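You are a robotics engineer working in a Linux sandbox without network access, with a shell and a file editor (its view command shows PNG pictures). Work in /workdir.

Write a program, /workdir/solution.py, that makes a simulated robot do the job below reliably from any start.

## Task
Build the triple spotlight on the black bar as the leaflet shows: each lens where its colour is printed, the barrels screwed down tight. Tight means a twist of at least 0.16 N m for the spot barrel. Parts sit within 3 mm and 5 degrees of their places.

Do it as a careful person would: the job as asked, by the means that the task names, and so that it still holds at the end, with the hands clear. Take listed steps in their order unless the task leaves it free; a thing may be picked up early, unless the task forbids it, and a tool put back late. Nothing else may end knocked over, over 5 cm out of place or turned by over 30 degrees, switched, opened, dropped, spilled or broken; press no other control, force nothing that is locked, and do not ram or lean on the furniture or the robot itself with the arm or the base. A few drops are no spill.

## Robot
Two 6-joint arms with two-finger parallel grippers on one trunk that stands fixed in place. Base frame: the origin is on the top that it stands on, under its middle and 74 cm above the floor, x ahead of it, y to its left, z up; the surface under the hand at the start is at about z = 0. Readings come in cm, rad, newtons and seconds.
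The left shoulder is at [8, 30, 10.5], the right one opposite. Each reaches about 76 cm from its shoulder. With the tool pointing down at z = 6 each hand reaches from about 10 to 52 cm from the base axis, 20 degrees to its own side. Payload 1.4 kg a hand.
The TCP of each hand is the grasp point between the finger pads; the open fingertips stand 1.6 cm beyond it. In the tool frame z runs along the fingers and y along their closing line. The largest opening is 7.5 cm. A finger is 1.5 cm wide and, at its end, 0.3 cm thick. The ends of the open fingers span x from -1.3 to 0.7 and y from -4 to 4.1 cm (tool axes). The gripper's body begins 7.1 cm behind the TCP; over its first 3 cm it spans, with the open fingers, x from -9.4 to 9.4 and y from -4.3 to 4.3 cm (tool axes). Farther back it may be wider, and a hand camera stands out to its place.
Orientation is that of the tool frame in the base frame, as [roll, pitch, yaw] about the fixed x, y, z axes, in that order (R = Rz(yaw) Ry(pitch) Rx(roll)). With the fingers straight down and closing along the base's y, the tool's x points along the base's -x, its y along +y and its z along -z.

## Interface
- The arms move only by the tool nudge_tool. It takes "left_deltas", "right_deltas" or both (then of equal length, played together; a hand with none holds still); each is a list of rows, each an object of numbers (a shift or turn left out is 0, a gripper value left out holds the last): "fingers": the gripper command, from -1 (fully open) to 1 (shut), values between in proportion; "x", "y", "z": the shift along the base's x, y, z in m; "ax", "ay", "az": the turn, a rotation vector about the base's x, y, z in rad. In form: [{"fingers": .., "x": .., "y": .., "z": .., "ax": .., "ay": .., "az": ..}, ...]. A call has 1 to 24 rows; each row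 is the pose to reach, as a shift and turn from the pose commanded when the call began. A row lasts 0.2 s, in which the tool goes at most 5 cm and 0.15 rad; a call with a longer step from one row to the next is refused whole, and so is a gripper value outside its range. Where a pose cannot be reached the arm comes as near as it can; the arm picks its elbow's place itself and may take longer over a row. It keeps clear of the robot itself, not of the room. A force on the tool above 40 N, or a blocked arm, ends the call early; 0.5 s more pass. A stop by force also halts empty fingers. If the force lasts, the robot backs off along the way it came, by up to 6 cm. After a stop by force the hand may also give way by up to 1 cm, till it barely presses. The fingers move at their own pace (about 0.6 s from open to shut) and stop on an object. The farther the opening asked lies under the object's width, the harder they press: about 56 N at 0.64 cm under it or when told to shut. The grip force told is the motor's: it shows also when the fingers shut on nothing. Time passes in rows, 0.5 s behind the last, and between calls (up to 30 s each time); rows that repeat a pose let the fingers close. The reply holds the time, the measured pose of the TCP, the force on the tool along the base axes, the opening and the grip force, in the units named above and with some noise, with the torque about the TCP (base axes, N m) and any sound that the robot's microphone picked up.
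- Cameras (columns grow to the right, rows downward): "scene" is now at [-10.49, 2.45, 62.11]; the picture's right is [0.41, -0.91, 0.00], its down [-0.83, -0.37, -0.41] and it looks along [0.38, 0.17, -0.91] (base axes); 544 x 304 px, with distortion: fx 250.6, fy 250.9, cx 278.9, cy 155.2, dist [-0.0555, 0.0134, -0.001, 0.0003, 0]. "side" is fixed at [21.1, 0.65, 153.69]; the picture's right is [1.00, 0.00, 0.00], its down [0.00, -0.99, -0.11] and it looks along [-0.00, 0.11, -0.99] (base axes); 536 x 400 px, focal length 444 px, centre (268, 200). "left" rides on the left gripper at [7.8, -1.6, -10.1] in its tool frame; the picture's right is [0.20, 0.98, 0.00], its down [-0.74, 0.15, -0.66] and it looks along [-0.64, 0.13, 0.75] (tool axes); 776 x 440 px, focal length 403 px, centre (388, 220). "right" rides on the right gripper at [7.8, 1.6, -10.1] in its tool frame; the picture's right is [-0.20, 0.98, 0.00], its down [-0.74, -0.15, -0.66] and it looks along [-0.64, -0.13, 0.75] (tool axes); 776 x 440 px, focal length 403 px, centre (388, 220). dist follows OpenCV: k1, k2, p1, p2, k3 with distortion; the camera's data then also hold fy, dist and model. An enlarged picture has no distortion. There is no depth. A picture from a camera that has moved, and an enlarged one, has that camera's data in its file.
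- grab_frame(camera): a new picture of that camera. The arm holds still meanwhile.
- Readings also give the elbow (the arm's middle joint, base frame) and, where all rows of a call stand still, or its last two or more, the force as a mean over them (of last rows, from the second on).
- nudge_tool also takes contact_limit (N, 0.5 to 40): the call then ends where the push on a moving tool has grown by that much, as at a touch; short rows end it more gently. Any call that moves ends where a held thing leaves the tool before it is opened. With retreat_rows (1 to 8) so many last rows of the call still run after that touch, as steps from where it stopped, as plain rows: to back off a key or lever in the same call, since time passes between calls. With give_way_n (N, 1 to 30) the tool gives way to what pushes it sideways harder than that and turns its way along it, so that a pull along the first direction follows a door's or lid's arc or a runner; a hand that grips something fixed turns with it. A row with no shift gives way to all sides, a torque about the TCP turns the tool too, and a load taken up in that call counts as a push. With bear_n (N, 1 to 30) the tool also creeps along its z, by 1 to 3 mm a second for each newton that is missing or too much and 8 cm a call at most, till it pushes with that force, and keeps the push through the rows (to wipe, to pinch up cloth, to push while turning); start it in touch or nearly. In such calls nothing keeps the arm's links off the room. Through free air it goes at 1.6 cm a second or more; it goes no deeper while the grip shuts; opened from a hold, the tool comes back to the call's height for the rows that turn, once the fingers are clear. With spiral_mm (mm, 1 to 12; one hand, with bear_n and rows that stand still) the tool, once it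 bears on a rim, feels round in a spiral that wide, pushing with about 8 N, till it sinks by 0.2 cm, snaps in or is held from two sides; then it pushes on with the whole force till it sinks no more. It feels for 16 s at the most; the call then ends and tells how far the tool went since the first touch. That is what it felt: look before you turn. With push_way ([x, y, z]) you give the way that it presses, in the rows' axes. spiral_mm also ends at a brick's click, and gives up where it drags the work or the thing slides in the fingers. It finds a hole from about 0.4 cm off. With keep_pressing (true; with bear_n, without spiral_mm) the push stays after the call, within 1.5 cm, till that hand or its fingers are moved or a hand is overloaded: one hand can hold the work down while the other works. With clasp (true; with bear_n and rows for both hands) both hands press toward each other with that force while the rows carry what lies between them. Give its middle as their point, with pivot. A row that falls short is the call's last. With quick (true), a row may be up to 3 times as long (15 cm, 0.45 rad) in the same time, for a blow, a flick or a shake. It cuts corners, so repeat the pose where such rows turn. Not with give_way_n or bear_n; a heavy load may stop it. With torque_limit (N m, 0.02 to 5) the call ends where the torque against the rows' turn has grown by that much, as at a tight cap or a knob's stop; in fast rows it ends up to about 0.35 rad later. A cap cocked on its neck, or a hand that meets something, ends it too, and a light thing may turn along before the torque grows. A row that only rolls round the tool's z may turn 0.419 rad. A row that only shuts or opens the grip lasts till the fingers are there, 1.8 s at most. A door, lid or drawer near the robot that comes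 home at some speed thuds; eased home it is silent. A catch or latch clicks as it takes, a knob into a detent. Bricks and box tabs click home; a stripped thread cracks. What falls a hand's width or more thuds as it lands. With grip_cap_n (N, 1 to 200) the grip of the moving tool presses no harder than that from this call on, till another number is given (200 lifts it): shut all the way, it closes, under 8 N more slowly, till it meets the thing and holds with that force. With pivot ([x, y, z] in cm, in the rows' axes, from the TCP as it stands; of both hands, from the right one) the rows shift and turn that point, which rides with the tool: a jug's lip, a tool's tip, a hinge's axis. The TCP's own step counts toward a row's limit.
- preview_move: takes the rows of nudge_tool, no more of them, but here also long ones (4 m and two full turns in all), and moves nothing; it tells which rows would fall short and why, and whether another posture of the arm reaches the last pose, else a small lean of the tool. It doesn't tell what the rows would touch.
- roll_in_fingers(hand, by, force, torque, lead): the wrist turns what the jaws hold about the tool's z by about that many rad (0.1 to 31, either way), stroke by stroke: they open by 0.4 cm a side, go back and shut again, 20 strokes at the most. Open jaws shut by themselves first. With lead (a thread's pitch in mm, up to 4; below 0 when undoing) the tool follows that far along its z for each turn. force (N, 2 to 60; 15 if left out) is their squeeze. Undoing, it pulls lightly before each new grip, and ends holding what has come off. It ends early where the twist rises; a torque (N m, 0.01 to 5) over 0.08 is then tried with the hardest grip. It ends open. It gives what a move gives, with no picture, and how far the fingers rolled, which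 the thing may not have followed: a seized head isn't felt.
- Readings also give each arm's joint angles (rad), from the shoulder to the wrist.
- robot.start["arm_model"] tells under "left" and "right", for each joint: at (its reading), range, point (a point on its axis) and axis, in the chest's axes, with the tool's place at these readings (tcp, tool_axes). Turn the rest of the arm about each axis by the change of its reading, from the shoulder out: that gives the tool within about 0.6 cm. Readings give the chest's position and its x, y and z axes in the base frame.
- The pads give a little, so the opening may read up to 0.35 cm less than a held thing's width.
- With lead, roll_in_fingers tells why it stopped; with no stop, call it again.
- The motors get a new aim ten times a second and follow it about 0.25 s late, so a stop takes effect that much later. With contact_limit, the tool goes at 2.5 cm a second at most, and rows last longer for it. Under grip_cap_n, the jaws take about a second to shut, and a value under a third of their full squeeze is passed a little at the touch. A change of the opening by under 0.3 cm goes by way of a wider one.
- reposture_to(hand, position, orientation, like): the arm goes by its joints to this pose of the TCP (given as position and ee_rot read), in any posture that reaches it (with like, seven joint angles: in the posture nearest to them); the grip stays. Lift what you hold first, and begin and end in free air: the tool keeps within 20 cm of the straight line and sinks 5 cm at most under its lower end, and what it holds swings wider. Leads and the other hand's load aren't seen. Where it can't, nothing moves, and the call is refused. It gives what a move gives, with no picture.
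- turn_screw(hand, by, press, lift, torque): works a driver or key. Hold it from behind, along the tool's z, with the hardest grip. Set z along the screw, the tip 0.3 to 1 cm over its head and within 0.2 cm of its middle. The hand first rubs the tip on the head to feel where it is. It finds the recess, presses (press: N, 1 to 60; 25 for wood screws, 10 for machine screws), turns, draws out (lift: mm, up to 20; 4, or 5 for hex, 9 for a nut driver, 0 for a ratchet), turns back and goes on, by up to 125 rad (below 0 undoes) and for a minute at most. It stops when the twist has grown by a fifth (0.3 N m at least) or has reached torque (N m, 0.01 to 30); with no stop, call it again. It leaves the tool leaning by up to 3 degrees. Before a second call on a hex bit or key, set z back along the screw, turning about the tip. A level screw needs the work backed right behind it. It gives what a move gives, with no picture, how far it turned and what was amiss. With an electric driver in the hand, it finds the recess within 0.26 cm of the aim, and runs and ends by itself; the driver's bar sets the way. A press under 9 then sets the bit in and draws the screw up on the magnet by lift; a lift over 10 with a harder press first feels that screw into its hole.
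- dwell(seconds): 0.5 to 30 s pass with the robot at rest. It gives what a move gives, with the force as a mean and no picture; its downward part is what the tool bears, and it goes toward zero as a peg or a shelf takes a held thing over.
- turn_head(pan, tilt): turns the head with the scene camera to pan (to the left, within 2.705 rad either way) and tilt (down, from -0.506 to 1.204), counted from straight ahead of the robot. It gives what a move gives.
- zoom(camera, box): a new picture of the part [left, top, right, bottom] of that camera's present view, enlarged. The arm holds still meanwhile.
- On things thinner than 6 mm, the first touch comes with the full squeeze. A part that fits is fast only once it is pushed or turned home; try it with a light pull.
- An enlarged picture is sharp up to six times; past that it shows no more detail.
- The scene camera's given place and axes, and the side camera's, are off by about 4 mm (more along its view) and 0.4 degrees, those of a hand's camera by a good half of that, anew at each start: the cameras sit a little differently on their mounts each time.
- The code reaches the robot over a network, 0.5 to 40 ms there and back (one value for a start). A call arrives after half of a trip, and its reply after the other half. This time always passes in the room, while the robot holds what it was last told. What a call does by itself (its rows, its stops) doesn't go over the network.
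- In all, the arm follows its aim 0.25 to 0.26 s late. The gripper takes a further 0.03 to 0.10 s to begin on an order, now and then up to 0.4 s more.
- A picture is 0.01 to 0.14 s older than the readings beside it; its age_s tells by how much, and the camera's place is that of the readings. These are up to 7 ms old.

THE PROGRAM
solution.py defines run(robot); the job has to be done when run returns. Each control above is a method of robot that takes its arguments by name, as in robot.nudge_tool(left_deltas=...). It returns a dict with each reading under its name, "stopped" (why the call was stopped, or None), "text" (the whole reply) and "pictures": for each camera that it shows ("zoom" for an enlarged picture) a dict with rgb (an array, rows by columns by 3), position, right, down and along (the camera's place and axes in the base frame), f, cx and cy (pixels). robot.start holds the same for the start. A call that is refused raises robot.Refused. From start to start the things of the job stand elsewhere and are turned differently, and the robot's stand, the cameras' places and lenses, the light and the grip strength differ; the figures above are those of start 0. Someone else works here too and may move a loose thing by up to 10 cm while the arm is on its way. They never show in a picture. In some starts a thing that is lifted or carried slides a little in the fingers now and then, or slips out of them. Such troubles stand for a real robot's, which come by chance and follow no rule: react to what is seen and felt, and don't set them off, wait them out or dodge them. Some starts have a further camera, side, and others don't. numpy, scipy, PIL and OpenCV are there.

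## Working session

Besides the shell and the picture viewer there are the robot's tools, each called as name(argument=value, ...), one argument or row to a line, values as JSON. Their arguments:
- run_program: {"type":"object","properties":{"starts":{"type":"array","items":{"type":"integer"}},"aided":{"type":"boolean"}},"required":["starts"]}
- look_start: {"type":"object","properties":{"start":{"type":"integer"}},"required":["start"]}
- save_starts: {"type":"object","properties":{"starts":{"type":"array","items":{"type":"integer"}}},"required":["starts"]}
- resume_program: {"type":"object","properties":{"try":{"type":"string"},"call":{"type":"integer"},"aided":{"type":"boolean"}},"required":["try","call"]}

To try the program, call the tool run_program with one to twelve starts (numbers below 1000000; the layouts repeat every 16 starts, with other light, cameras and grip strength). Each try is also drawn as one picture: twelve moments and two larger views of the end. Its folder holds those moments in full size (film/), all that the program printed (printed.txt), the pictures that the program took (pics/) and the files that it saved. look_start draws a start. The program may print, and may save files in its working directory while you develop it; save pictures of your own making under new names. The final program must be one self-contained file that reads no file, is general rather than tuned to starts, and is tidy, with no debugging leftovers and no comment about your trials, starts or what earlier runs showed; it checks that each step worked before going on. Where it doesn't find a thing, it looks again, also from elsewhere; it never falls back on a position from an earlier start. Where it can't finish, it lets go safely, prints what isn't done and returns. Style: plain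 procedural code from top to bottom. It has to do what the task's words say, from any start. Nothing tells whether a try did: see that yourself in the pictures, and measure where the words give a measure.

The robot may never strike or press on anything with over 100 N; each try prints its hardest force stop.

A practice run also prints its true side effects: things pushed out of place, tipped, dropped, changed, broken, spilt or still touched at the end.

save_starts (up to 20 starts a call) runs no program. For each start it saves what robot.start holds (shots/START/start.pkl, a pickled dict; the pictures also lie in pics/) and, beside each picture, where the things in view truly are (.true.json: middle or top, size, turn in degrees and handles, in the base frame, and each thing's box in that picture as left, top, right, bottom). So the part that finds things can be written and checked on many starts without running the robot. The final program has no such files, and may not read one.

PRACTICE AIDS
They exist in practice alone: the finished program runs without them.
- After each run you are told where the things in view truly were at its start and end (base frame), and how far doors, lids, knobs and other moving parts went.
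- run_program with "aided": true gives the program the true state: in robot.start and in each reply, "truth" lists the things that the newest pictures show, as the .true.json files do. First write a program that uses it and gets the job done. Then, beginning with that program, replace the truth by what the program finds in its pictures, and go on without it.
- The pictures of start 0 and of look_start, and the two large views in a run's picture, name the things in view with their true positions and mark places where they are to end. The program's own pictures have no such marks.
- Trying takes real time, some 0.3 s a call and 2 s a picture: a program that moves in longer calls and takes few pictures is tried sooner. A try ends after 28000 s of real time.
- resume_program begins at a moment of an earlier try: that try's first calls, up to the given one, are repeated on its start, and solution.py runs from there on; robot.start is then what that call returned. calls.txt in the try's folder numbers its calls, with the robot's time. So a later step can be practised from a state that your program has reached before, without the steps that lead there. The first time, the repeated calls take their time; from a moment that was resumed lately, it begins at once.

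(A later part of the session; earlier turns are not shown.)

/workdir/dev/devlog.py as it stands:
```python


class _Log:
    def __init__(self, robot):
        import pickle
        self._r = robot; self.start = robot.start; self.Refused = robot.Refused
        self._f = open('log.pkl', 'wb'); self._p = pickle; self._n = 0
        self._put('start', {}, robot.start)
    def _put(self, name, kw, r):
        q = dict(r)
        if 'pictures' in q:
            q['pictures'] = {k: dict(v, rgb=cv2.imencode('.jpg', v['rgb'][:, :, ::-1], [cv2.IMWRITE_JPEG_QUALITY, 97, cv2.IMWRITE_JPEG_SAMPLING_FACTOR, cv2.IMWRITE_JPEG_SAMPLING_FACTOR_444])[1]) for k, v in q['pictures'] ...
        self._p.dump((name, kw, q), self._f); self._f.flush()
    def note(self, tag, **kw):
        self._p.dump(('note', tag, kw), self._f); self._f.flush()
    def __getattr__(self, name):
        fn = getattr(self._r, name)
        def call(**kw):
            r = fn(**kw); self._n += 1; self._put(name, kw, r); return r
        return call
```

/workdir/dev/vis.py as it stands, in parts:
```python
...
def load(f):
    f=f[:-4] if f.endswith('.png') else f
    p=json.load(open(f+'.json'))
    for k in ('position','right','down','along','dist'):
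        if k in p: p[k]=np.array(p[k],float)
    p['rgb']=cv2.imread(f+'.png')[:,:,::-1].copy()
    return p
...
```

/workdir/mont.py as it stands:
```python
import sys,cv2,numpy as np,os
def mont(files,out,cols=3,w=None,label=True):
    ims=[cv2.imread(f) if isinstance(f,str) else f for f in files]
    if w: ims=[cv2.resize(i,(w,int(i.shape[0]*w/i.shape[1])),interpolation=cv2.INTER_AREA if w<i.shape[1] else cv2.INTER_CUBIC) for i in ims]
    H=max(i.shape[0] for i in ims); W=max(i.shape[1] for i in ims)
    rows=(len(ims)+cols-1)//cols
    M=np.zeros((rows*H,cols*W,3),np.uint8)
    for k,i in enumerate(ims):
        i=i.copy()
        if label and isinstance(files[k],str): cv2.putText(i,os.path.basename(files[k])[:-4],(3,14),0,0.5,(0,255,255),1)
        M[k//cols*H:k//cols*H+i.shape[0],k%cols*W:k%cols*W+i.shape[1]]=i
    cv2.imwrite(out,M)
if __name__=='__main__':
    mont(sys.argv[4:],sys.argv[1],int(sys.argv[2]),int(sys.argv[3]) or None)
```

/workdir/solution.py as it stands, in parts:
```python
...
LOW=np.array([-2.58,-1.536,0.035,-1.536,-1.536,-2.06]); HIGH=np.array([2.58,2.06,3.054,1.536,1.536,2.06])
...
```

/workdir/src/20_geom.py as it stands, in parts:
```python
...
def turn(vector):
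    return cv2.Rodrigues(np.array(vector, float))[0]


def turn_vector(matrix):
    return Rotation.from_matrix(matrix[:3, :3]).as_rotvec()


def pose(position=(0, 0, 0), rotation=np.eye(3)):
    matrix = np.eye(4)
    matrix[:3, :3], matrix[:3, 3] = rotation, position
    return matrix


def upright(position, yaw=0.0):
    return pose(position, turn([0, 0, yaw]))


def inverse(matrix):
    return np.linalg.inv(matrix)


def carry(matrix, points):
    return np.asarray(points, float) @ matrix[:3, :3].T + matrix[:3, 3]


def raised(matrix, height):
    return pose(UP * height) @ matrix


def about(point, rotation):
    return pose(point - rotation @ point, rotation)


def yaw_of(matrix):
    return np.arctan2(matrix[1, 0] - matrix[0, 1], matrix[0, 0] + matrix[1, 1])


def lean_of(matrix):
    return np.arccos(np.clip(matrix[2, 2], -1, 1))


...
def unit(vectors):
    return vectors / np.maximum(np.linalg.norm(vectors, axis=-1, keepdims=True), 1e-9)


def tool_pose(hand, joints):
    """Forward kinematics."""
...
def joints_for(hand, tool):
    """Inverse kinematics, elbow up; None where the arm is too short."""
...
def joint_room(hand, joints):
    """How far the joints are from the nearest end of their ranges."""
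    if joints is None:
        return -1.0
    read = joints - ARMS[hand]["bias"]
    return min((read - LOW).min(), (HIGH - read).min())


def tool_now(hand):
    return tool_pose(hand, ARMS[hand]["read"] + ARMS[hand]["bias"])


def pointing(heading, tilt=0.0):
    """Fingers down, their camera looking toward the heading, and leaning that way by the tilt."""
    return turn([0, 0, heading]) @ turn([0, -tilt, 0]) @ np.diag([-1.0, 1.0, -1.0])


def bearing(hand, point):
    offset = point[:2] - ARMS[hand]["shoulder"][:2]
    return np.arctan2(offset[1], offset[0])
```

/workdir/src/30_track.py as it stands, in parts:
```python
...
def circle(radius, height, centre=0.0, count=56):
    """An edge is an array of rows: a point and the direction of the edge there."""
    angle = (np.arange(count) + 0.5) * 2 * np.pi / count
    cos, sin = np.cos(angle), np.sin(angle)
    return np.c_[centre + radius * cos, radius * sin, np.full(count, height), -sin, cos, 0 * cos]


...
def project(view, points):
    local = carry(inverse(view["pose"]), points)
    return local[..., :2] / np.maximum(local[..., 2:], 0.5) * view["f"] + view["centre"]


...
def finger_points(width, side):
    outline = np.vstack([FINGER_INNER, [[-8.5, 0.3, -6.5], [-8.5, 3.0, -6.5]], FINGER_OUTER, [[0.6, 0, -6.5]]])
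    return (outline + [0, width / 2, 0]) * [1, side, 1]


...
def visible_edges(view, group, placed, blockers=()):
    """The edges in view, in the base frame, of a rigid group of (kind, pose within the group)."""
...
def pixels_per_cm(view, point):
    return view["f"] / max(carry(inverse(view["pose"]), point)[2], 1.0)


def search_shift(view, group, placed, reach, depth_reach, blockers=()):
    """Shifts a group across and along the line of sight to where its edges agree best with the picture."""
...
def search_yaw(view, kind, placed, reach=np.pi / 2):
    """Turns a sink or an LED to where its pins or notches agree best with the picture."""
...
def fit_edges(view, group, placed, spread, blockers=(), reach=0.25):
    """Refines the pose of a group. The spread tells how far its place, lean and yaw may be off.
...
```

```bash
cd /workdir && cat > src/40_move.py <<'E'
# ---------------------------------------------------------------- moving

def take_readings(reply):
    for hand in HANDS:
        angles = np.array(reply[hand + "_joint angles"])[[0, 1, 3, 4, 5, 6]] - [0, 0, 0, 0, np.pi / 2, 0]
        ARMS[hand].update(read=angles * READING_SIGNS[hand], width=reply[hand + "_grip_width"],
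                          force=np.array(reply[hand + "_force"]))
    return reply


def camera_pose(picture):
    left, _, right = np.linalg.svd(np.array([picture["right"], picture["down"], picture["along"]]).T)
    return pose(picture["position"], left @ right)


def set_up_arms(robot):
    """read: joint readings; bias: true joints less readings; command: what the motors were last told."""
    for hand in HANDS:
        points = np.array(robot.start["arm_model"][hand]["point"]) + robot.start["chest position"]
        ARMS[hand] = dict(shoulder=np.array([points[0, 0], points[0, 1], points[1, 2]]), bias=np.zeros(6),
                          way=np.ones(6), fingers=-1.0, held=None)
    take_readings(robot.start)
    for hand in HANDS:
        arm, picture = ARMS[hand], robot.start["pictures"][hand]
        arm["command"] = arm["read"].copy()
        arm["drawn mount"] = inverse(tool_now(hand)) @ camera_pose(picture)
        arm["mount"] = arm["drawn mount"].copy()


def lag(way):
    return np.where(way > 0, LAG_RISING, -LAG_FALLING)


def send(robot, hand, commands, **options):
    """Plays joint commands as rows of the tool's pose, splitting those that are too long."""
    arm = ARMS[hand]
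    steps, last = [], arm["command"]
    for command in commands:
        change = inverse(tool_pose(hand, last)) @ tool_pose(hand, command)
        count = int(max(np.linalg.norm(change[:3, 3]) / 4.5, np.linalg.norm(turn_vector(change)) / 0.135)) + 1
        steps += list(np.linspace(last, command, count + 1)[1:])
        last = command
    for first in range(0, len(steps), 24):
        origin, rows = tool_pose(hand, arm["command"]), []
        for command in steps[first:first + 24]:
            tool = tool_pose(hand, command)
            values = np.r_[(tool - origin)[:3, 3] / 100, turn_vector(tool @ inverse(origin)), arm["fingers"]]
            rows.append(dict(zip(("x", "y", "z", "ax", "ay", "az", "fingers"), values.tolist())))
        reply = take_readings(robot.nudge_tool(**{hand + "_deltas": rows}, **options))
        arm["command"] = arm["read"].copy() if reply["stopped"] else command
        if reply["stopped"]:
            break
    return reply


def follow(robot, hand, path, free=True, **options):
    """Leads the true joints along a path, each command running ahead by the joint's friction.

    In free air, whatever a joint misses at the end corrects the record of its command.
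    """
    arm = ARMS[hand]
    commands, last, run_up = [], arm["read"], np.zeros(6)
    for joints in list(path) + [path[-1]] * 2:
        aim = np.clip(joints - arm["bias"], LOW + 0.03, HIGH - 0.03)
        way = np.where(np.abs(aim - last) > 1e-5, np.sign(aim - last), arm["way"])
        run_up = np.where(way == arm["way"], run_up, 0) + np.abs(aim - last)
        commands.append(aim + lag(way))
        arm["way"], last = way, aim
    reply = send(robot, hand, commands, **options)
    if free and not reply["stopped"]:
        miss = arm["read"] - last
        small = np.clip(miss, -0.006, 0.006)
        arm["command"] = arm["command"] + miss - small * np.where(run_up > 0.012, 0.4, 1.0)
    return reply


def nearest_joints(hand, tool):
    """Joints for the pose, leaning the tool outward as little as the arm's reach demands."""
    side = turn([0, 0, bearing(hand, tool[:3, 3])]) @ [0, -1.0, 0]
    for tilt in np.arange(0, 1.0, 0.01):
        joints = joints_for(hand, about(tool[:3, 3], turn(side * tilt)) @ tool)
        if joints is not None and joints[3] - ARMS[hand]["bias"][3] < HIGH[3] - 0.035:
            return joints
    raise Setback("a place is out of the %s arm's reach" % hand)


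def straight(hand, start, end, step=2.0):
    twist = turn_vector(end @ inverse(start))
    shift = (end - start)[:3, 3]
    count = int(max(np.linalg.norm(shift) / step, np.linalg.norm(twist) / (0.05 * step))) + 1
    return [nearest_joints(hand, pose(start[:3, 3] + share * shift, turn(share * twist) @ start[:3, :3]))
            for share in np.linspace(0, 1, count + 1)[1:]]


def glide(robot, hand, tool, step=2.0, **options):
    return follow(robot, hand, straight(hand, tool_now(hand), tool, step), **options)


def run_in(hand, tool, height):
    """A path that ends by coming straight down, with every joint last moving the same way each time."""
    top = raised(tool, height)
    above, final = nearest_joints(hand, top), nearest_joints(hand, tool)
    back = above - np.where(final - above < -1e-4, -1, 1) * [0.012, 0.016, 0.016, 0.02, 0.02, 0.02]
    path = straight(hand, tool_now(hand), tool_pose(hand, back))
    return path + list(np.linspace(back, above, 4)) + straight(hand, top, tool, 0.25)


def settle(robot, hand, tool, height=0.8):
    return follow(robot, hand, run_in(hand, tool, height))


def set_opening(robot, hand, width, **options):
    ARMS[hand]["fingers"] = float(np.clip(1 - width / 3.75, -1, 1))
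    return send(robot, hand, [ARMS[hand]["command"]] * 6, **options)


class Setback(Exception):
    """A step did not work; it may be tried again from a fresh look."""


# ---------------------------------------------------------------- looking with a hand's camera

def enlarged(robot, camera, middle, half_height):
    """A picture of part of the camera's view, which has no distortion."""
    size = np.array(robot.start["pictures"][camera]["rgb"].shape[1::-1], float)
    half = size / size[1] * np.clip(half_height, size[1] / 12, size[1] / 2)
    middle = np.clip(middle, half, size - half)
    box = np.round(np.r_[middle - half, middle + half]).astype(int).tolist()
    picture = robot.zoom(camera=camera, box=box)["pictures"]["zoom"]
    return dict(rgb=picture["rgb"], pose=camera_pose(picture), f=picture["f"],
                centre=np.array([picture["cx"], picture["cy"]]))


def hand_view(robot, hand, point=None, radius=100.0):
    """A picture from the hand that shows so many cm around the point."""
    arm, lens = ARMS[hand], robot.start["pictures"][hand]
    whole = dict(pose=tool_now(hand) @ arm["mount"], f=lens["f"], centre=np.array([lens["cx"], lens["cy"]]))
    point = whole["pose"][:3, 3] + 15 * whole["pose"][:3, 2] if point is None else point
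    view = enlarged(robot, hand, project(whole, point), radius * pixels_per_cm(whole, point))
    joints = joints_for(hand, view["pose"] @ inverse(arm["drawn mount"]))
    if joints is not None and np.abs(joints - arm["read"]).max() < 0.05:
        arm["read"] = joints
    return aim_view(view, hand)


def aim_view(view, hand):
    tool = tool_now(hand)
    view.update(pose=tool @ ARMS[hand]["mount"], tool=tool, width=ARMS[hand]["width"])
    return view


def level(hand, view, placed, height):
    """Corrects the arm's bias so that a thing seen stands upright at its known height; gives its pose."""
    tool = tool_now(hand)
    axis = np.cross(placed[:3, 2], UP)
    correction = about(tool[:3, 3], turn(unit(axis) * lean_of(placed)))
    correction = raised(correction, height - (correction @ placed)[2, 3])
    joints = joints_for(hand, correction @ tool)
    if joints is None or np.abs(joints - ARMS[hand]["read"]).max() > 0.25:
        raise Setback("a sighting does not fit the %s arm's readings" % hand)
    ARMS[hand]["bias"] = joints - ARMS[hand]["read"]
    aim_view(view, hand)
    return correction @ placed


def calibrate_mount(robot, hand):
    """Finds how the camera really sits on the hand from the outline of the open fingers."""
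    arm = ARMS[hand]
    tool = tool_now(hand)
    view = hand_view(robot, hand, carry(tool, (0, 0, -1)), 5.0)
    del view["tool"]
    group = [("fingers", np.eye(4))]
    seen = search_shift(view, group, tool, 0.8, 0.5)
    seen, confirmed = fit_edges(view, group, seen, (0.3, 0.006, 0.006))
    if confirmed > 0.6:
        arm["mount"] = inverse(seen) @ view["pose"]
    return confirmed > 0.6


E
cat > src/50_plan.py <<'E'
# ---------------------------------------------------------------- choosing grasps that are clear of other things

def hand_points(width):
    """Points on the fingers, the gripper's body and the camera, in the tool frame."""
    points = [np.array(list(itertools.product((6.2, 7.8, 9.4), (-3.2, -1.6, 0, 1.6, 3.2), (-8.2, -11.5))))]
    points.append(np.array(list(itertools.product(np.linspace(-9.4, 1.5, 6), np.linspace(-4.3, 4.3, 5), (-7.1, -14)))))
    for side in (-1, 1):
        corners = finger_points(width, side)
        for a, b in ((0, 1), (1, 2), (2, 3), (3, 4), (2, 5), (4, 5), (5, 8), (6, 7), (7, 8)):
            points.append(np.linspace(corners[a], corners[b], 5))
    return np.vstack(points)


def robot_columns():
    """Standing cylinders (x, y, radius, top) for the arms' bases and the head's leaning mast."""
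    columns = [(*ARMS[hand]["shoulder"][:2], 6.0, 16.0) for hand in HANDS]
    columns += [(2.0, 0.0, 5.5, 1.5)] + [(1.5 - 0.25 * z, 0.0, 3.2, z + 4.0) for z in range(0, 40, 4)]
    return columns


def columns_of(world, without=None):
    """The same for all that stands on the table."""
    columns = robot_columns() + world["backdrop"]
    for thing in world["loose"]:
        if thing is not without:
            columns.append((*thing["pose"][:2, 3], *extent(thing["kind"])))
    if world["bar"] is not None:
        for x in np.linspace(-13, 13, 9):
            columns.append((*carry(world["bar"], (x, 0, 0))[:2], 4.6, BAR_TOP))
        for x, stack in zip(SEATS, world["stacks"]):
            top = PARTS[stack[-1]]["seat"] + extent(stack[-1])[1] if stack else COLLAR_TOP
            if stack is not without:
                columns.append((*carry(world["bar"], (x, 0, 0))[:2], 2.8 if "barrel" in stack else 2.4, top))
    return np.array(columns)


def extent(kind):
    """A part's radius and height."""
    solids = PARTS[kind]["solids"]
    return solids[0][0], 3.6 if kind == "sink" else solids[-1][2]


def clearance(points, columns):
    sideways = np.linalg.norm(points[:, None, :2] - columns[:, :2], axis=2) - columns[:, 2]
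    return np.maximum(sideways, points[:, None, 2] - columns[:, 3]).min()


def strain(hand, tool, points, columns, rise):
    """What speaks against working at this pose: little room for the joints or around the hand."""
    room = min(joint_room(hand, joints_for(hand, raised(tool, height))) for height in (0, rise))
    if room < 0.04:
        return np.inf
    gap = clearance(carry(tool, points), columns)
    if gap < 0.2:
        return np.inf
    return 12 * max(0.0, 0.16 - room) + 1.5 * max(0.0, 1.6 - gap) ** 2


def grasp_pose(kind, position, heading, tilt):
    """The tool's pose with the pads' ends on the part's axis and their lowest corner at the part's grip height."""
    rotation = pointing(heading, tilt)
    across = min(0.05 + 0.6 * tilt, 0.3)
    point = position + UP * (PARTS[kind]["tip"] + (0.6 - across) * np.sin(tilt))
    return pose(point - rotation @ [across, 0, 1.48], rotation)


def open_width(kind):
    return min(7.5, 2 * extent(kind)[0] + 2.2)


def cruising_height(hand):
    """The TCP's height at which the hand and its load pass over everything."""
    held = ARMS[hand]["held"]
    return 13.5 + (PARTS[held["kind"]]["tip"] if held else 0)


def travel(robot, hand, tool, height=None):
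    """Rises, swings over at a safe height and stops above the pose, or comes down to the height over it."""
    now = tool_now(hand)
    cruise = cruising_height(hand)
    path = straight(hand, now, raised(now, max(0.0, cruise - now[2, 3])), 3.0)
    over = raised(tool, max(0.0, cruise - tool[2, 3]))
    start, end = path[-1], nearest_joints(hand, over)
    change = inverse(tool_pose(hand, start)) @ tool_pose(hand, end)
    count = int(max(np.linalg.norm(change[:3, 3]) / 3.5, np.abs(end - start).max() / 0.11)) + 2
    for joints in np.linspace(start, end, count + 1)[1:]:
        midway = tool_pose(hand, joints)
        path.append(nearest_joints(hand, raised(midway, max(0.0, cruise - midway[2, 3]))))
    if height is not None:
        path += straight(hand, over, raised(tool, height))
    if follow(robot, hand, path)["stopped"]:
        raise Setback("the %s arm was stopped on its way" % hand)


def park(robot, hand, swing=1.15):
    side = np.sign(ARMS[hand]["shoulder"][1])
    position = ARMS[hand]["shoulder"] * [1, 1, 0] + turn([0, 0, side * swing]) @ [24.0, 0, 0] + UP * 18
    if np.linalg.norm(tool_now(hand)[:3, 3] - position) > 3:
        travel(robot, hand, pose(position, pointing(side * swing)))


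E
cat > dev/x1.py <<'E'
NAMES={'heat sink':'sink','led module':'led','reflector cup':'cup','spot barrel':'barrel'}
def truth_world(T):
    w=dict(loose=[],bar=None,stacks=[[],[],[]],backdrop=[])
    for t in T:
        P=upright([*t['centre'][:2],0],np.radians(t['yaw']))
        if t['name']=='ceiling bar': w['bar']=P
        elif t['name'] in NAMES or t['name'].endswith('lens'): w['loose'].append(dict(kind=NAMES.get(t['name'],'lens'),colour=t['name'].split()[0],pose=P))
    return w
CNT=[0]
def draw(view,items,tag,blockers=()):
    im=view['rgb'][:,:,::-1].copy()
    for (group,P,bl),col in zip(items,((0,0,255),(0,255,0),(255,0,255))):
        for q in project(view,visible_edges(view,group,P,bl)[:,:3]): cv2.circle(im,(int(q[0]*16-8),int(q[1]*16-8)),20,col,-1,cv2.LINE_AA,4)
    CNT[0]+=1; cv2.imwrite('o%03d_%s.jpg'%(CNT[0],tag),im)
def one(kind): return [(kind,np.eye(4))]
def pv(T): return np.r_[T[:3,3]*10,np.degrees(turn_vector(T))].round(2)
def sight(robot,hand,thing,reach,spread,tag):
    kind=thing['kind']; P=thing['pose']
    view=hand_view(robot,hand,P[:3,3]+UP*(extent(kind)[1]*.6),2.8+reach+(1.5 if kind=='barrel' else 0))
    P=search_shift(view,one(kind),P,reach,min(reach,1.5))
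    P,c=fit_edges(view,one(kind),P,spread); P=search_yaw(view,kind,P)
    P,c=fit_edges(view,one(kind),P,spread,reach=.12); draw(view,[(one(kind),P,())],tag)
    print(tag,'conf %.2f'%c,'change',pv(inverse(thing['pose'])@P))
    thing['pose']=level(hand,view,P,0.0); print('   bias',(ARMS[hand]['bias']*1000).round())
def pick(robot,world,hand,thing,heading,tilt):
    kind=thing['kind']; arm=ARMS[hand]
    G=lambda: grasp_pose(kind,thing['pose'][:3,3],heading,tilt)
    arm['fingers']=1-open_width(kind)/3.75
    travel(robot,hand,G(),7); sight(robot,hand,thing,2.5,(2,.06,1),'far')
    settle(robot,hand,raised(G(),extent(kind)[1]-PARTS[kind]['tip']+.5)); sight(robot,hand,thing,.6,(1,.02,.1),'near')
    for i in range(3):
        settle(robot,hand,G()); sight(robot,hand,thing,.4,(1,.01,.05),'at'); e=(tool_now(hand)-G())[:3,3]; print('   miss',(e*10).round(2),pv(inverse(G())@tool_now(hand)))
        if np.linalg.norm(e[:2])<.2 and abs(e[2])<.1: break
    r=set_opening(robot,hand,0,grip_cap_n=25); print('grip',r[hand+'_grip_width'],r[hand+'_gripper_force'])
    arm['held']=dict(kind=kind,pose=inverse(tool_now(hand))@thing['pose']); world['loose']=[t for t in world['loose'] if t is not thing]
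def stack_group(world):
    return [('bar',np.eye(4))]+[(k,pose((x,0,PARTS[k]['seat']))) for x,s in zip(SEATS,world['stacks']) for k in s]
def look_pair(robot,world,hand,seat,radius,tag,reach=0):
    arm=ARMS[hand]; held=arm['held']; kind=held['kind']; S=carry(world['bar'],(SEATS[seat],0,PARTS[kind]['seat']+PARTS[kind]['depth']))
    view=hand_view(robot,hand,(S+carry(tool_now(hand)@held['pose'],(0,0,extent(kind)[1])))/2,radius)
    H0=view['tool']@held['pose']
    H=search_shift(view,one(kind),H0,.3,.3)
    H,c=fit_edges(view,one(kind),H,(.3,.02,.05),reach=.15); bl=[(kind,H)]
    B=world['bar']; g=stack_group(world)
    if reach: B=search_shift(view,g,B,reach,1.5,bl)
    B,cb=fit_edges(view,g,B,(2,.05,.08) if reach else (.5,.01,.01),bl,reach=.4 if reach else .25)
    draw(view,[(one(kind),H,()),(g,B,bl)],tag)
    print(tag,'conf %.2f %.2f'%(c,cb),'inhand',pv(inverse(H0)@H),'bar',pv(inverse(world['bar'])@B))
    held['pose']=inverse(view['tool'])@H; world['bar']=level(hand,view,B,0.0)
    e=inverse(seat_pose(world,hand,seat))@tool_now(hand)@held['pose']; print('   rel',pv(e),'bias',(arm['bias']*1000).round()); return e
def seat_pose(world,hand,seat):
    held=ARMS[hand]['held']; S=world['bar']@pose((SEATS[seat],0,PARTS[held['kind']]['seat']))
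    yaw=yaw_of(inverse(S)@ARMS[hand]['goal']@held['pose'])
    if held['kind'] in('sink','led'): yaw=np.round(yaw/np.pi)*np.pi
    return S@upright((0,0,0),yaw)
def choose(world,hand,thing,seat):
    kind=thing['kind']; best=(np.inf,); pts=hand_points(open_width(kind)); c1=columns_of(world,thing); c2=columns_of(world,world['stacks'][seat])
    S=world['bar']@pose((SEATS[seat],0,PARTS[kind]['seat'])); P=thing['pose'][:3,3]
    for tilt in (0,.1,.2,.3,.45):
        for hd in bearing(hand,P)+np.arange(-1.8,1.81,.15):
            A=grasp_pose(kind,P,hd,tilt); a=strain(hand,A,pts,c1,2.5)+3*tilt
            if a>=best[0]: continue
            for y in ((0,np.pi) if kind in('sink','led') else np.arange(0,6.28,.3)):
                B=S@upright((0,0,0),y)@inverse(thing['pose'])@A; b=a+strain(hand,B,pts,c2,PARTS[kind]['depth']+1.5)+.1*abs(joints_for(hand,A)[5])
                if b<best[0]: b+=.1*abs(joints_for(hand,B)[5])
                if b<best[0]: best=(b,hd,tilt,B)
    return best
def place(robot,world,hand,seat,mode):
    arm=ARMS[hand]; held=arm['held']; kind=held['kind']; depth=PARTS[kind]['depth']
    goal=lambda: seat_pose(world,hand,seat)@inverse(held['pose'])
    travel(robot,hand,goal(),depth+4); look_pair(robot,world,hand,seat,100,'over',2.5)
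    settle(robot,hand,raised(goal(),depth+.4)); look_pair(robot,world,hand,seat,4.5,'hover')
    for i in range(4):
        if mode=='spiral':
            settle(robot,hand,raised(goal(),depth+.1)@pose((0,.15,0))); look_pair(robot,world,hand,seat,4,'pre')
            r=send(robot,hand,[arm['command']]*4,bear_n=10,spiral_mm=4); print(r['time'],[l for l in r['text'].split('\n') if 'went' in l or 'stop' in l or 'sound' in l or 'hear' in l])
        else:
            r=follow(robot,hand,run_in(hand,raised(goal(),depth-.5),1.3),free=False)
        e=look_pair(robot,world,hand,seat,4,'peck'); print('   F',r[hand+'_force'],r['stopped'])
        if e[2,3]<depth-.25: break
    r=follow(robot,hand,straight(hand,tool_now(hand),raised(tool_now(hand),-e[2,3]-1.0),.3),free=False); print([l for l in r['text'].split('\n') if 'sound' in l or 'hear' in l or 'click' in l],r[hand+'_force'])
    look_pair(robot,world,hand,seat,4,'home')
    follow(robot,hand,[arm['read']+arm['bias']],free=False)
    set_opening(robot,hand,open_width(kind)); arm['held']=None; world['stacks'][seat].append(kind)
    glide(robot,hand,raised(tool_now(hand),4))
def run(robot):
    robot=_Log(robot); np.set_printoptions(precision=2,suppress=True,linewidth=200)
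    set_up_arms(robot); world=truth_world(robot.start['truth'])
    for h in HANDS: print('mount',calibrate_mount(robot,h),pv(inverse(ARMS[h]['drawn mount'])@ARMS[h]['mount']))
    park(robot,'right')
    for kind,hand in JOBS:
      for seat in range(3):
        opts=[(choose(world,hand,t,seat),t) for t in world['loose'] if t['kind']==kind]
        (cost,hd,tilt,B),thing=min([o for o in opts if len(o[0])>1] or [((np.inf,0,0,0),None)],key=lambda o:o[0][0])
        print('=====',kind,seat,cost,hd,tilt,'call',robot._n)
        if thing is None: continue
        pick(robot,world,hand,thing,hd,tilt); ARMS[hand]['goal']=B
        place(robot,world,hand,seat,'spiral' if seat==1 else 'peck')
    robot.grab_frame(camera='scene')
JOBS=[('sink','left')]
E
cat src/*.py dev/devlog.py dev/x1.py > solution.py
python3 - <<'E'
import pickle,numpy as np
exec(open('/workdir/solution.py').read())
np.set_printoptions(precision=2,suppress=True,linewidth=200)
class R: pass
for s in range(16):
    r=R(); r.start=pickle.load(open(f'/workdir/shots/{s}/start.pkl','rb')); set_up_arms(r); o=[]
    for h in HANDS:
        p=r.start['pictures'][h]; r.zoom=lambda camera,box: dict(pictures=dict(zoom=p))
        o+=[calibrate_mount(r,h),pv(inverse(ARMS[h]['drawn mount'])@ARMS[h]['mount'])]
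    print(s,*o)
E
```

```text
0 True [ 0.49  0.37  2.48 -0.03  0.08  0.16] True [ 0.65  0.61  6.06 -0.01  0.08  0.14]
1 True [-0.71 -1.9   0.97  0.24 -0.   -0.16] True [-2.34  0.69  3.64  0.27 -0.15  0.08]
2 True [ 0.72 -2.75  3.76  0.01  0.17  0.26] True [ 1.88  1.49 -5.27 -0.04  0.09  0.07]
3 True [-1.31 -2.44 -3.47 -0.04 -0.1   0.03] True [-1.27 -0.12 -2.75  0.05 -0.05  0.16]
4 True [ 1.23 -0.83 -7.29 -0.06  0.04  0.1 ] True [-1.24 -0.82 -4.34  0.04 -0.06  0.07]
5 True [-0.49  1.73 -0.73  0.18 -0.1   0.1 ] True [-1.74 -1.2  -0.17  0.3   0.04  0.06]
6 True [ 0.56 -0.68  1.36  0.27 -0.    0.17] True [-0.68  0.84  0.45  0.02 -0.1   0.13]
7 True [ 0.82 -1.75  0.74 -0.23  0.02  0.07] True [-2.58  0.35  6.27  0.03 -0.16  0.03]
8 True [ 1.51  0.07  2.14  0.03 -0.02 -0.16] True [-0.36  0.16  1.44  0.1  -0.14  0.01]
9 True [-0.56  0.91  3.06 -0.22 -0.1   0.1 ] True [ 1.12 -2.13 -3.13  0.11 -0.2  -0.23]
10 True [-0.51  1.44  5.37 -0.27 -0.01  0.11] True [ 0.93 -1.5   2.9   0.05 -0.03 -0.11]
11 True [1.16 3.4  3.5  0.16 0.03 0.11] True [-0.38 -0.92 -3.51 -0.12 -0.16 -0.2 ]
12 True [-0.85  1.18  1.4   0.03  0.1   0.15] True [-1.78  1.2   1.16  0.15  0.05 -0.04]
13 True [ 1.48  1.63 -4.66 -0.01 -0.06 -0.12] True [ 0.76 -0.11  2.47  0.05  0.02  0.03]
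14 True [ 0.14  0.54 -1.37  0.05  0.07  0.2 ] True [ 0.87  0.34 -4.51  0.08  0.11  0.13]
15 True [-0.34  0.39 -2.07  0.03 -0.17 -0.06] True [-1.15  1.62  5.21  0.09 -0.26 -0.17]
```

run_program(
  starts=[9],
  aided=true,
)

```text
start 9: the program ran to its end; ended at 133 s after 72 calls; force stops 0; side effects: sp bar is still touched; picture: runs/011_start9/film.png
truly, at the start (base frame, cm): ceiling bar middle [33.2, 6.1, 1.7], turned 90.0 degrees; heat sink middle [13.3, 10.8, 1.8], turned -142.0 degrees; led module middle [42.4, 35.0, 0.6], turned -67.0 degrees; reflector cup middle [19.3, 19.5, 1.2], turned 18.0 degrees; amber lens middle [43.7, -11.9, 0.6], turned -137.0 degrees; heat sink middle [19.4, 52.1, 1.8], turned 160.0 degrees; led module middle [34.3, 46.4, 0.6], turned 169.0 degrees; reflector cup middle [19.3, 33.3, 1.2], turned -142.0 degrees; white lens middle [39.3, -46.7, 0.6], turned -99.0 degrees; heat sink middle [22.4, 7.5, 1.8], turned 4.0 degrees; led module middle [51.2, 41.2, 0.6], turned -107.0 degrees; reflector cup middle [63.0, 32.1, 1.2], turned 144.0 degrees; blue lens middle [20.9, -16.8, 0.6], turned 111.0 degrees; spot barrel middle [10.6, -4.4, 3.5], turned 28.0 degrees; spot barrel middle [44.6, -36.3, 3.5], turned -141.0 degrees; spot barrel middle [20.6, -41.0, 3.5], turned -60.0 degrees
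truly, at the end (base frame, cm): ceiling bar middle [33.2, 6.9, 2.8], turned 90.0 degrees; heat sink middle [33.2, 6.7, 5.3], turned -90.0 degrees; led module middle [42.4, 35.0, 0.6], turned -67.0 degrees; reflector cup middle [19.3, 19.5, 1.2], turned 18.0 degrees; amber lens middle [43.7, -11.9, 0.6], turned -137.0 degrees; heat sink middle [16.2, 44.6, 1.8], turned 157.0 degrees; led module middle [34.3, 46.4, 0.6], turned 169.0 degrees; reflector cup middle [19.3, 33.3, 1.2], turned -142.0 degrees; white lens middle [39.3, -46.7, 0.6], turned -99.0 degrees; heat sink middle [33.3, -3.3, 4.6], turned 92.0 degrees; led module middle [51.2, 41.2, 0.6], turned -107.0 degrees; reflector cup middle [63.0, 32.1, 1.2], turned 144.0 degrees; blue lens middle [20.9, -16.8, 0.6], turned 111.0 degrees; spot barrel middle [10.6, -4.4, 3.5], turned 28.0 degrees; spot barrel middle [44.6, -36.3, 3.5], turned -141.0 degrees; spot barrel middle [20.6, -41.0, 3.5], turned -60.0 degrees
r [-0.25 -0.03 -1.58  0.33  0.59 -0.07]
   rel [-1.39  2.18 13.45  0.54  0.43  0.3 ] bias [-11. -32.  50. -34. -16. -12.]
79.8 ['the left tool went since the first touch: [-0.1, -0.14, -0.88]', 'stopped in row 4 (left hand): it sank and bears again, or is held from two sides; the commanded pose is now the measured one']
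peck conf 0.86 0.69 inhand [ 0.11  0.06 -0.06  0.02 -0.14 -0.17] bar [-0.34  0.92  0.91  0.55 -0.26 -0.37]
   rel [ 0.1   0.77 -0.48  1.   -0.61  0.41] bias [-12. -42.  67. -51. -19. -13.]
   F [-0.2, 0.0, 3.2] stopped in row 4 (left hand): it sank and bears again, or is held from two sides; the commanded pose is now the measured one
[] [2.5, -2.8, 11.2]
home conf 0.86 0.68 inhand [ 0.01  0.03 -0.03  0.02 -0.01 -0.02] bar [ 0.06 -0.25 -0.64  0.16  0.05  0.1 ]
   rel [ 0.07  0.86 -0.6   1.12 -0.68  0.41] bias [-13. -44.  67. -51. -22. -14.]
===== sink 2 0.05518845795643648 0.8760025172030856 0 call 48
far conf 0.00 change [-10.46 -11.54  31.04  -0.    -0.35 -10.91]
   bias [ -10.  -24.  170. -174.  -15.  -11.]
near conf 0.01 change [  0.88   3.83   4.07  -0.02   0.03 -48.75]
   bias [ -10.  -20.  182. -190.  -16.  -11.]
at conf 0.00 change [  0.68   1.34   1.48  -0.01   0.   -71.56]
   bias [ -10.  -18.  185. -196.  -16.  -11.]
   miss [ 1.35 -1.26 -1.21] [ 0.1  -1.84  1.21 -0.15 -0.04 -0.09]
at conf 0.01 change [-5.55 -3.14  3.27  0.01  0.   66.08]
   bias [ -10.  -13.  194. -209.  -16.  -11.]
   miss [ 2.99  5.49 -2.83] [-6.13  1.22  2.83  0.16 -0.05 -0.08]
at conf 0.00 change [-0.13  0.98  7.12  0.01 -0.   -6.83]
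   bias [ -10.   -3.  211. -237.  -16.  -11.]
   miss [ 0.74  0.11 -7.11] [-0.56 -0.5   7.11  0.11 -0.04  0.21]
grip 0.0 38.2
over conf 0.05 0.49 inhand [-0.4  -0.24  2.97 -0.05 -0.06 -0.33] bar [ -8.17  -5.31 -32.43  -3.17   3.33   0.27]
   rel [ 2.05 -0.29 90.47  3.73 -3.65 -0.64] bias [-30.  57. -13.  -1. -53. -32.]
hover conf 0.15 0.36 inhand [-2.55 -1.49  1.56  0.09 -0.35  2.16] bar [ 0.58 -1.17 -4.28 -0.01  0.04  0.37]
   rel [-2.14 -1.11 21.37 -0.27 -0.57  1.78] bias [-30.  53. -27.  17. -53. -32.]
peck conf 0.12 0.34 inhand [-4.97  0.07  1.22 -0.02 -0.17  0.05] bar [-2.97 -0.4   3.87  0.05  0.    0.1 ]
   rel [-0.51 -0.04  3.05 -0.03 -0.02  0.22] bias [-30.  57. -15.   1. -54. -32.]
   F [-0.6, -0.1, 2.3] None
[] [0.2, -0.5, 1.5]
home conf 0.34 0.31 inhand [-3.32  2.53  0.67 -0.24  1.34 -0.32] bar [-2.86 -0.53  4.23  0.04  0.03  0.02]
   rel [ -1.02   2.27 -14.09  -0.31   1.4   -0.19] bias [-31.  62.  -5. -16. -54. -33.]
```

```bash
cd /workdir && head -48 runs/011_start9/printed.txt | cut -c1-200; ls runs/011_start9; python3 mont.py pics/a.png 3 640 $(ls runs/011_start9/o0*.jpg | head -12)
```

```text
mount True [-0.43  0.91  2.98 -0.25 -0.15  0.11]
mount True [ 1.03 -2.01 -3.23  0.15 -0.17 -0.23]
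===== sink 0 0.16922587660920793 -0.940018275237038 0 call 3
far conf 0.88 change [ 4.29  3.38  1.52 -0.72  0.09 -1.92]
   bias [-4. 10. -4.  4. -8. -4.]
near conf 0.90 change [-1.04 -1.73 -0.13 -0.17  0.23 -0.07]
   bias [ -7.  10.  -4.   4. -13.  -7.]
at conf 0.91 change [-0.01 -1.02  0.17 -0.08  0.18  0.07]
   bias [ -8.   9.  -3.   3. -16.  -9.]
   miss [1.23 1.21 0.78] [ 0.25  1.71 -0.78 -0.14 -0.04 -0.25]
grip 4.09 24.5
over conf 0.87 0.63 inhand [ 1.17  1.09 -0.4   0.35 -0.35  0.16] bar [-1.76 -0.7   6.88 -0.09 -0.57 -0.63]
   rel [ 3.14  1.95 43.83  0.17 -0.09  0.5 ] bias [ -5.  -3.  43. -36.  -8.  -5.]
hover conf 0.82 0.50 inhand [-0.06 -0.04  0.05 -0.03  0.03 -0.15] bar [ 0.08  0.48  0.71  0.12  0.37 -0.03]
   rel [ 1.67 -0.7   5.64  0.11 -1.29 -0.16] bias [ -8.   1.  41. -35. -14.  -8.]
peck conf 0.86 0.42 inhand [-0.1  -0.18 -0.04 -0.31  0.21  0.14] bar [ 0.21 -0.28 -1.03 -0.22  0.03  0.27]
   rel [ 0.04  0.54 10.38 -0.5   0.67 -0.16] bias [ -7.   4.  32. -26. -12.  -7.]
   F [0.1, -0.4, 0.2] None
peck conf 0.85 0.43 inhand [ 0.07 -0.07 -0.06 -0.09 -0.1   0.  ] bar [ 0.65  0.65 -0.59  0.07  0.09  0.4 ]
   rel [-1.12 -0.42 12.13 -0.79  0.55 -0.48] bias [ -7.   4.  29. -24. -14.  -8.]
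   F [-0.5, -0.7, 1.9] None
peck conf 0.85 0.52 inhand [0.   0.02 0.   0.02 0.05 0.13] bar [ 2.87 -0.61 -2.19 -0.08 -0.32 -0.26]
   rel [-2.58  0.02 13.5  -0.29  1.    0.38] bias [ -6.   1.  25. -19.  -9.  -6.]
   F [-0.1, -0.8, 1.1] None
peck conf 0.87 0.86 inhand [-0.02  0.11  0.08  0.2  -0.06 -0.13] bar [ 3.74  0.02 -3.04  1.02 -1.03 -0.31]
   rel [-3.75  0.43 15.2  -1.23  1.55  0.14] bias [ -6. -29.  53. -43.  -9.  -6.]
   F [0.0, -0.5, 1.1] None
[] [2.0, -0.8, 12.1]
home conf 0.84 0.83 inhand [-0.25 -0.04  0.21 -0.27  0.3  -0.1 ] bar [-0.32  0.87 -0.85  0.18 -0.48 -0.11]
   rel [-3.76  2.33 11.13 -1.07  3.87  0.03] bias [ -4. -38.  62. -51.  -5.  -5.]
===== sink 1 0.06750833212062564 -1.506492025973991 0 call 28
far conf 0.91 change [-6.02 -0.81 -5.43  0.01 -0.34 -2.6 ]
   bias [ -8. -37.  41. -28. -10.  -8.]
near conf 0.84 change [ 1.45 -0.86  0.53  1.81 -0.67  2.88]
   bias [ -9.  -4.  18.  -5. -12. -10.]
at conf 0.90 change [ 0.64  0.82 -0.12  0.07 -0.14 -0.02]
   bias [-10.  -2.  16.  -3. -14. -11.]
   miss [-0.26  1.08  0.63] [ 1.09 -0.19 -0.63 -0.07  0.24  0.06]
grip 4.09 23.9
over conf 0.88 0.85 inhand [-0.11 -0.52 -0.51  0.12  0.05  0.13] bar [ 2.63  3.64  0.05  1.79 -1.6   0.07]
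   rel [ 3.64  0.35 50.11  2.3  -1.42 -0.01] bias [-10. -47.  77. -61. -13. -11.]
hover conf 0.91 0.71 inhand [-0.1   0.08 -0.04  0.12  0.22 -0.5 ] bar [ 0.41  0.84 -0.12 -0.87  0.09 -0.01]
   rel [-1.57  2.33 13.91 -0.66  0.31 -0.54] bias [ -7. -33.  59. -43.  -5.  -7.]
pre conf 0.86 0.70 inhand [ 0.03  0.02 -0.03 -0.   -0.06  0.1 ] bar [-0.25 -0.03 -1.58  0.33  0.59 -0.07]
   rel [-1.39  2.18 13.45  0.54  0.43  0.3 ] bias [-11. -32.  50. -34. -16. -12.]
79.8 ['the left tool went since the first touch: [-0.1, -0.14, -0.88]', 'stopped in row 4 (left hand): it sank and bears again, or is held from two sides; the commanded pose is now the measured one']
peck conf 0.86 0.69 inhand [ 0.11  0.06 -0.06  0.02 -0.14 -0.17] bar [-0.34  0.92  0.91  0.55 -0.26 -0.37]
   rel [ 0.1   0.77 -0.48  1.   -0.61  0.41] bias [-12. -42.  67. -51. -19. -13.]
calls.txt
film
film.png
log.pkl
o001_far.jpg
o002_near.jpg
o003_at.jpg
o004_over.jpg
o005_hover.jpg
o006_peck.jpg
o007_peck.jpg
o008_peck.jpg
o009_peck.jpg
o010_home.jpg
o011_far.jpg
o012_near.jpg
o013_at.jpg
o014_over.jpg
o015_hover.jpg
o016_pre.jpg
o017_peck.jpg
o018_home.jpg
o019_far.jpg
o020_near.jpg
o021_at.jpg
o022_at.jpg
o023_at.jpg
o024_over.jpg
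o025_hover.jpg
o026_peck.jpg
o027_home.jpg
pics
printed.txt
solution.py
```

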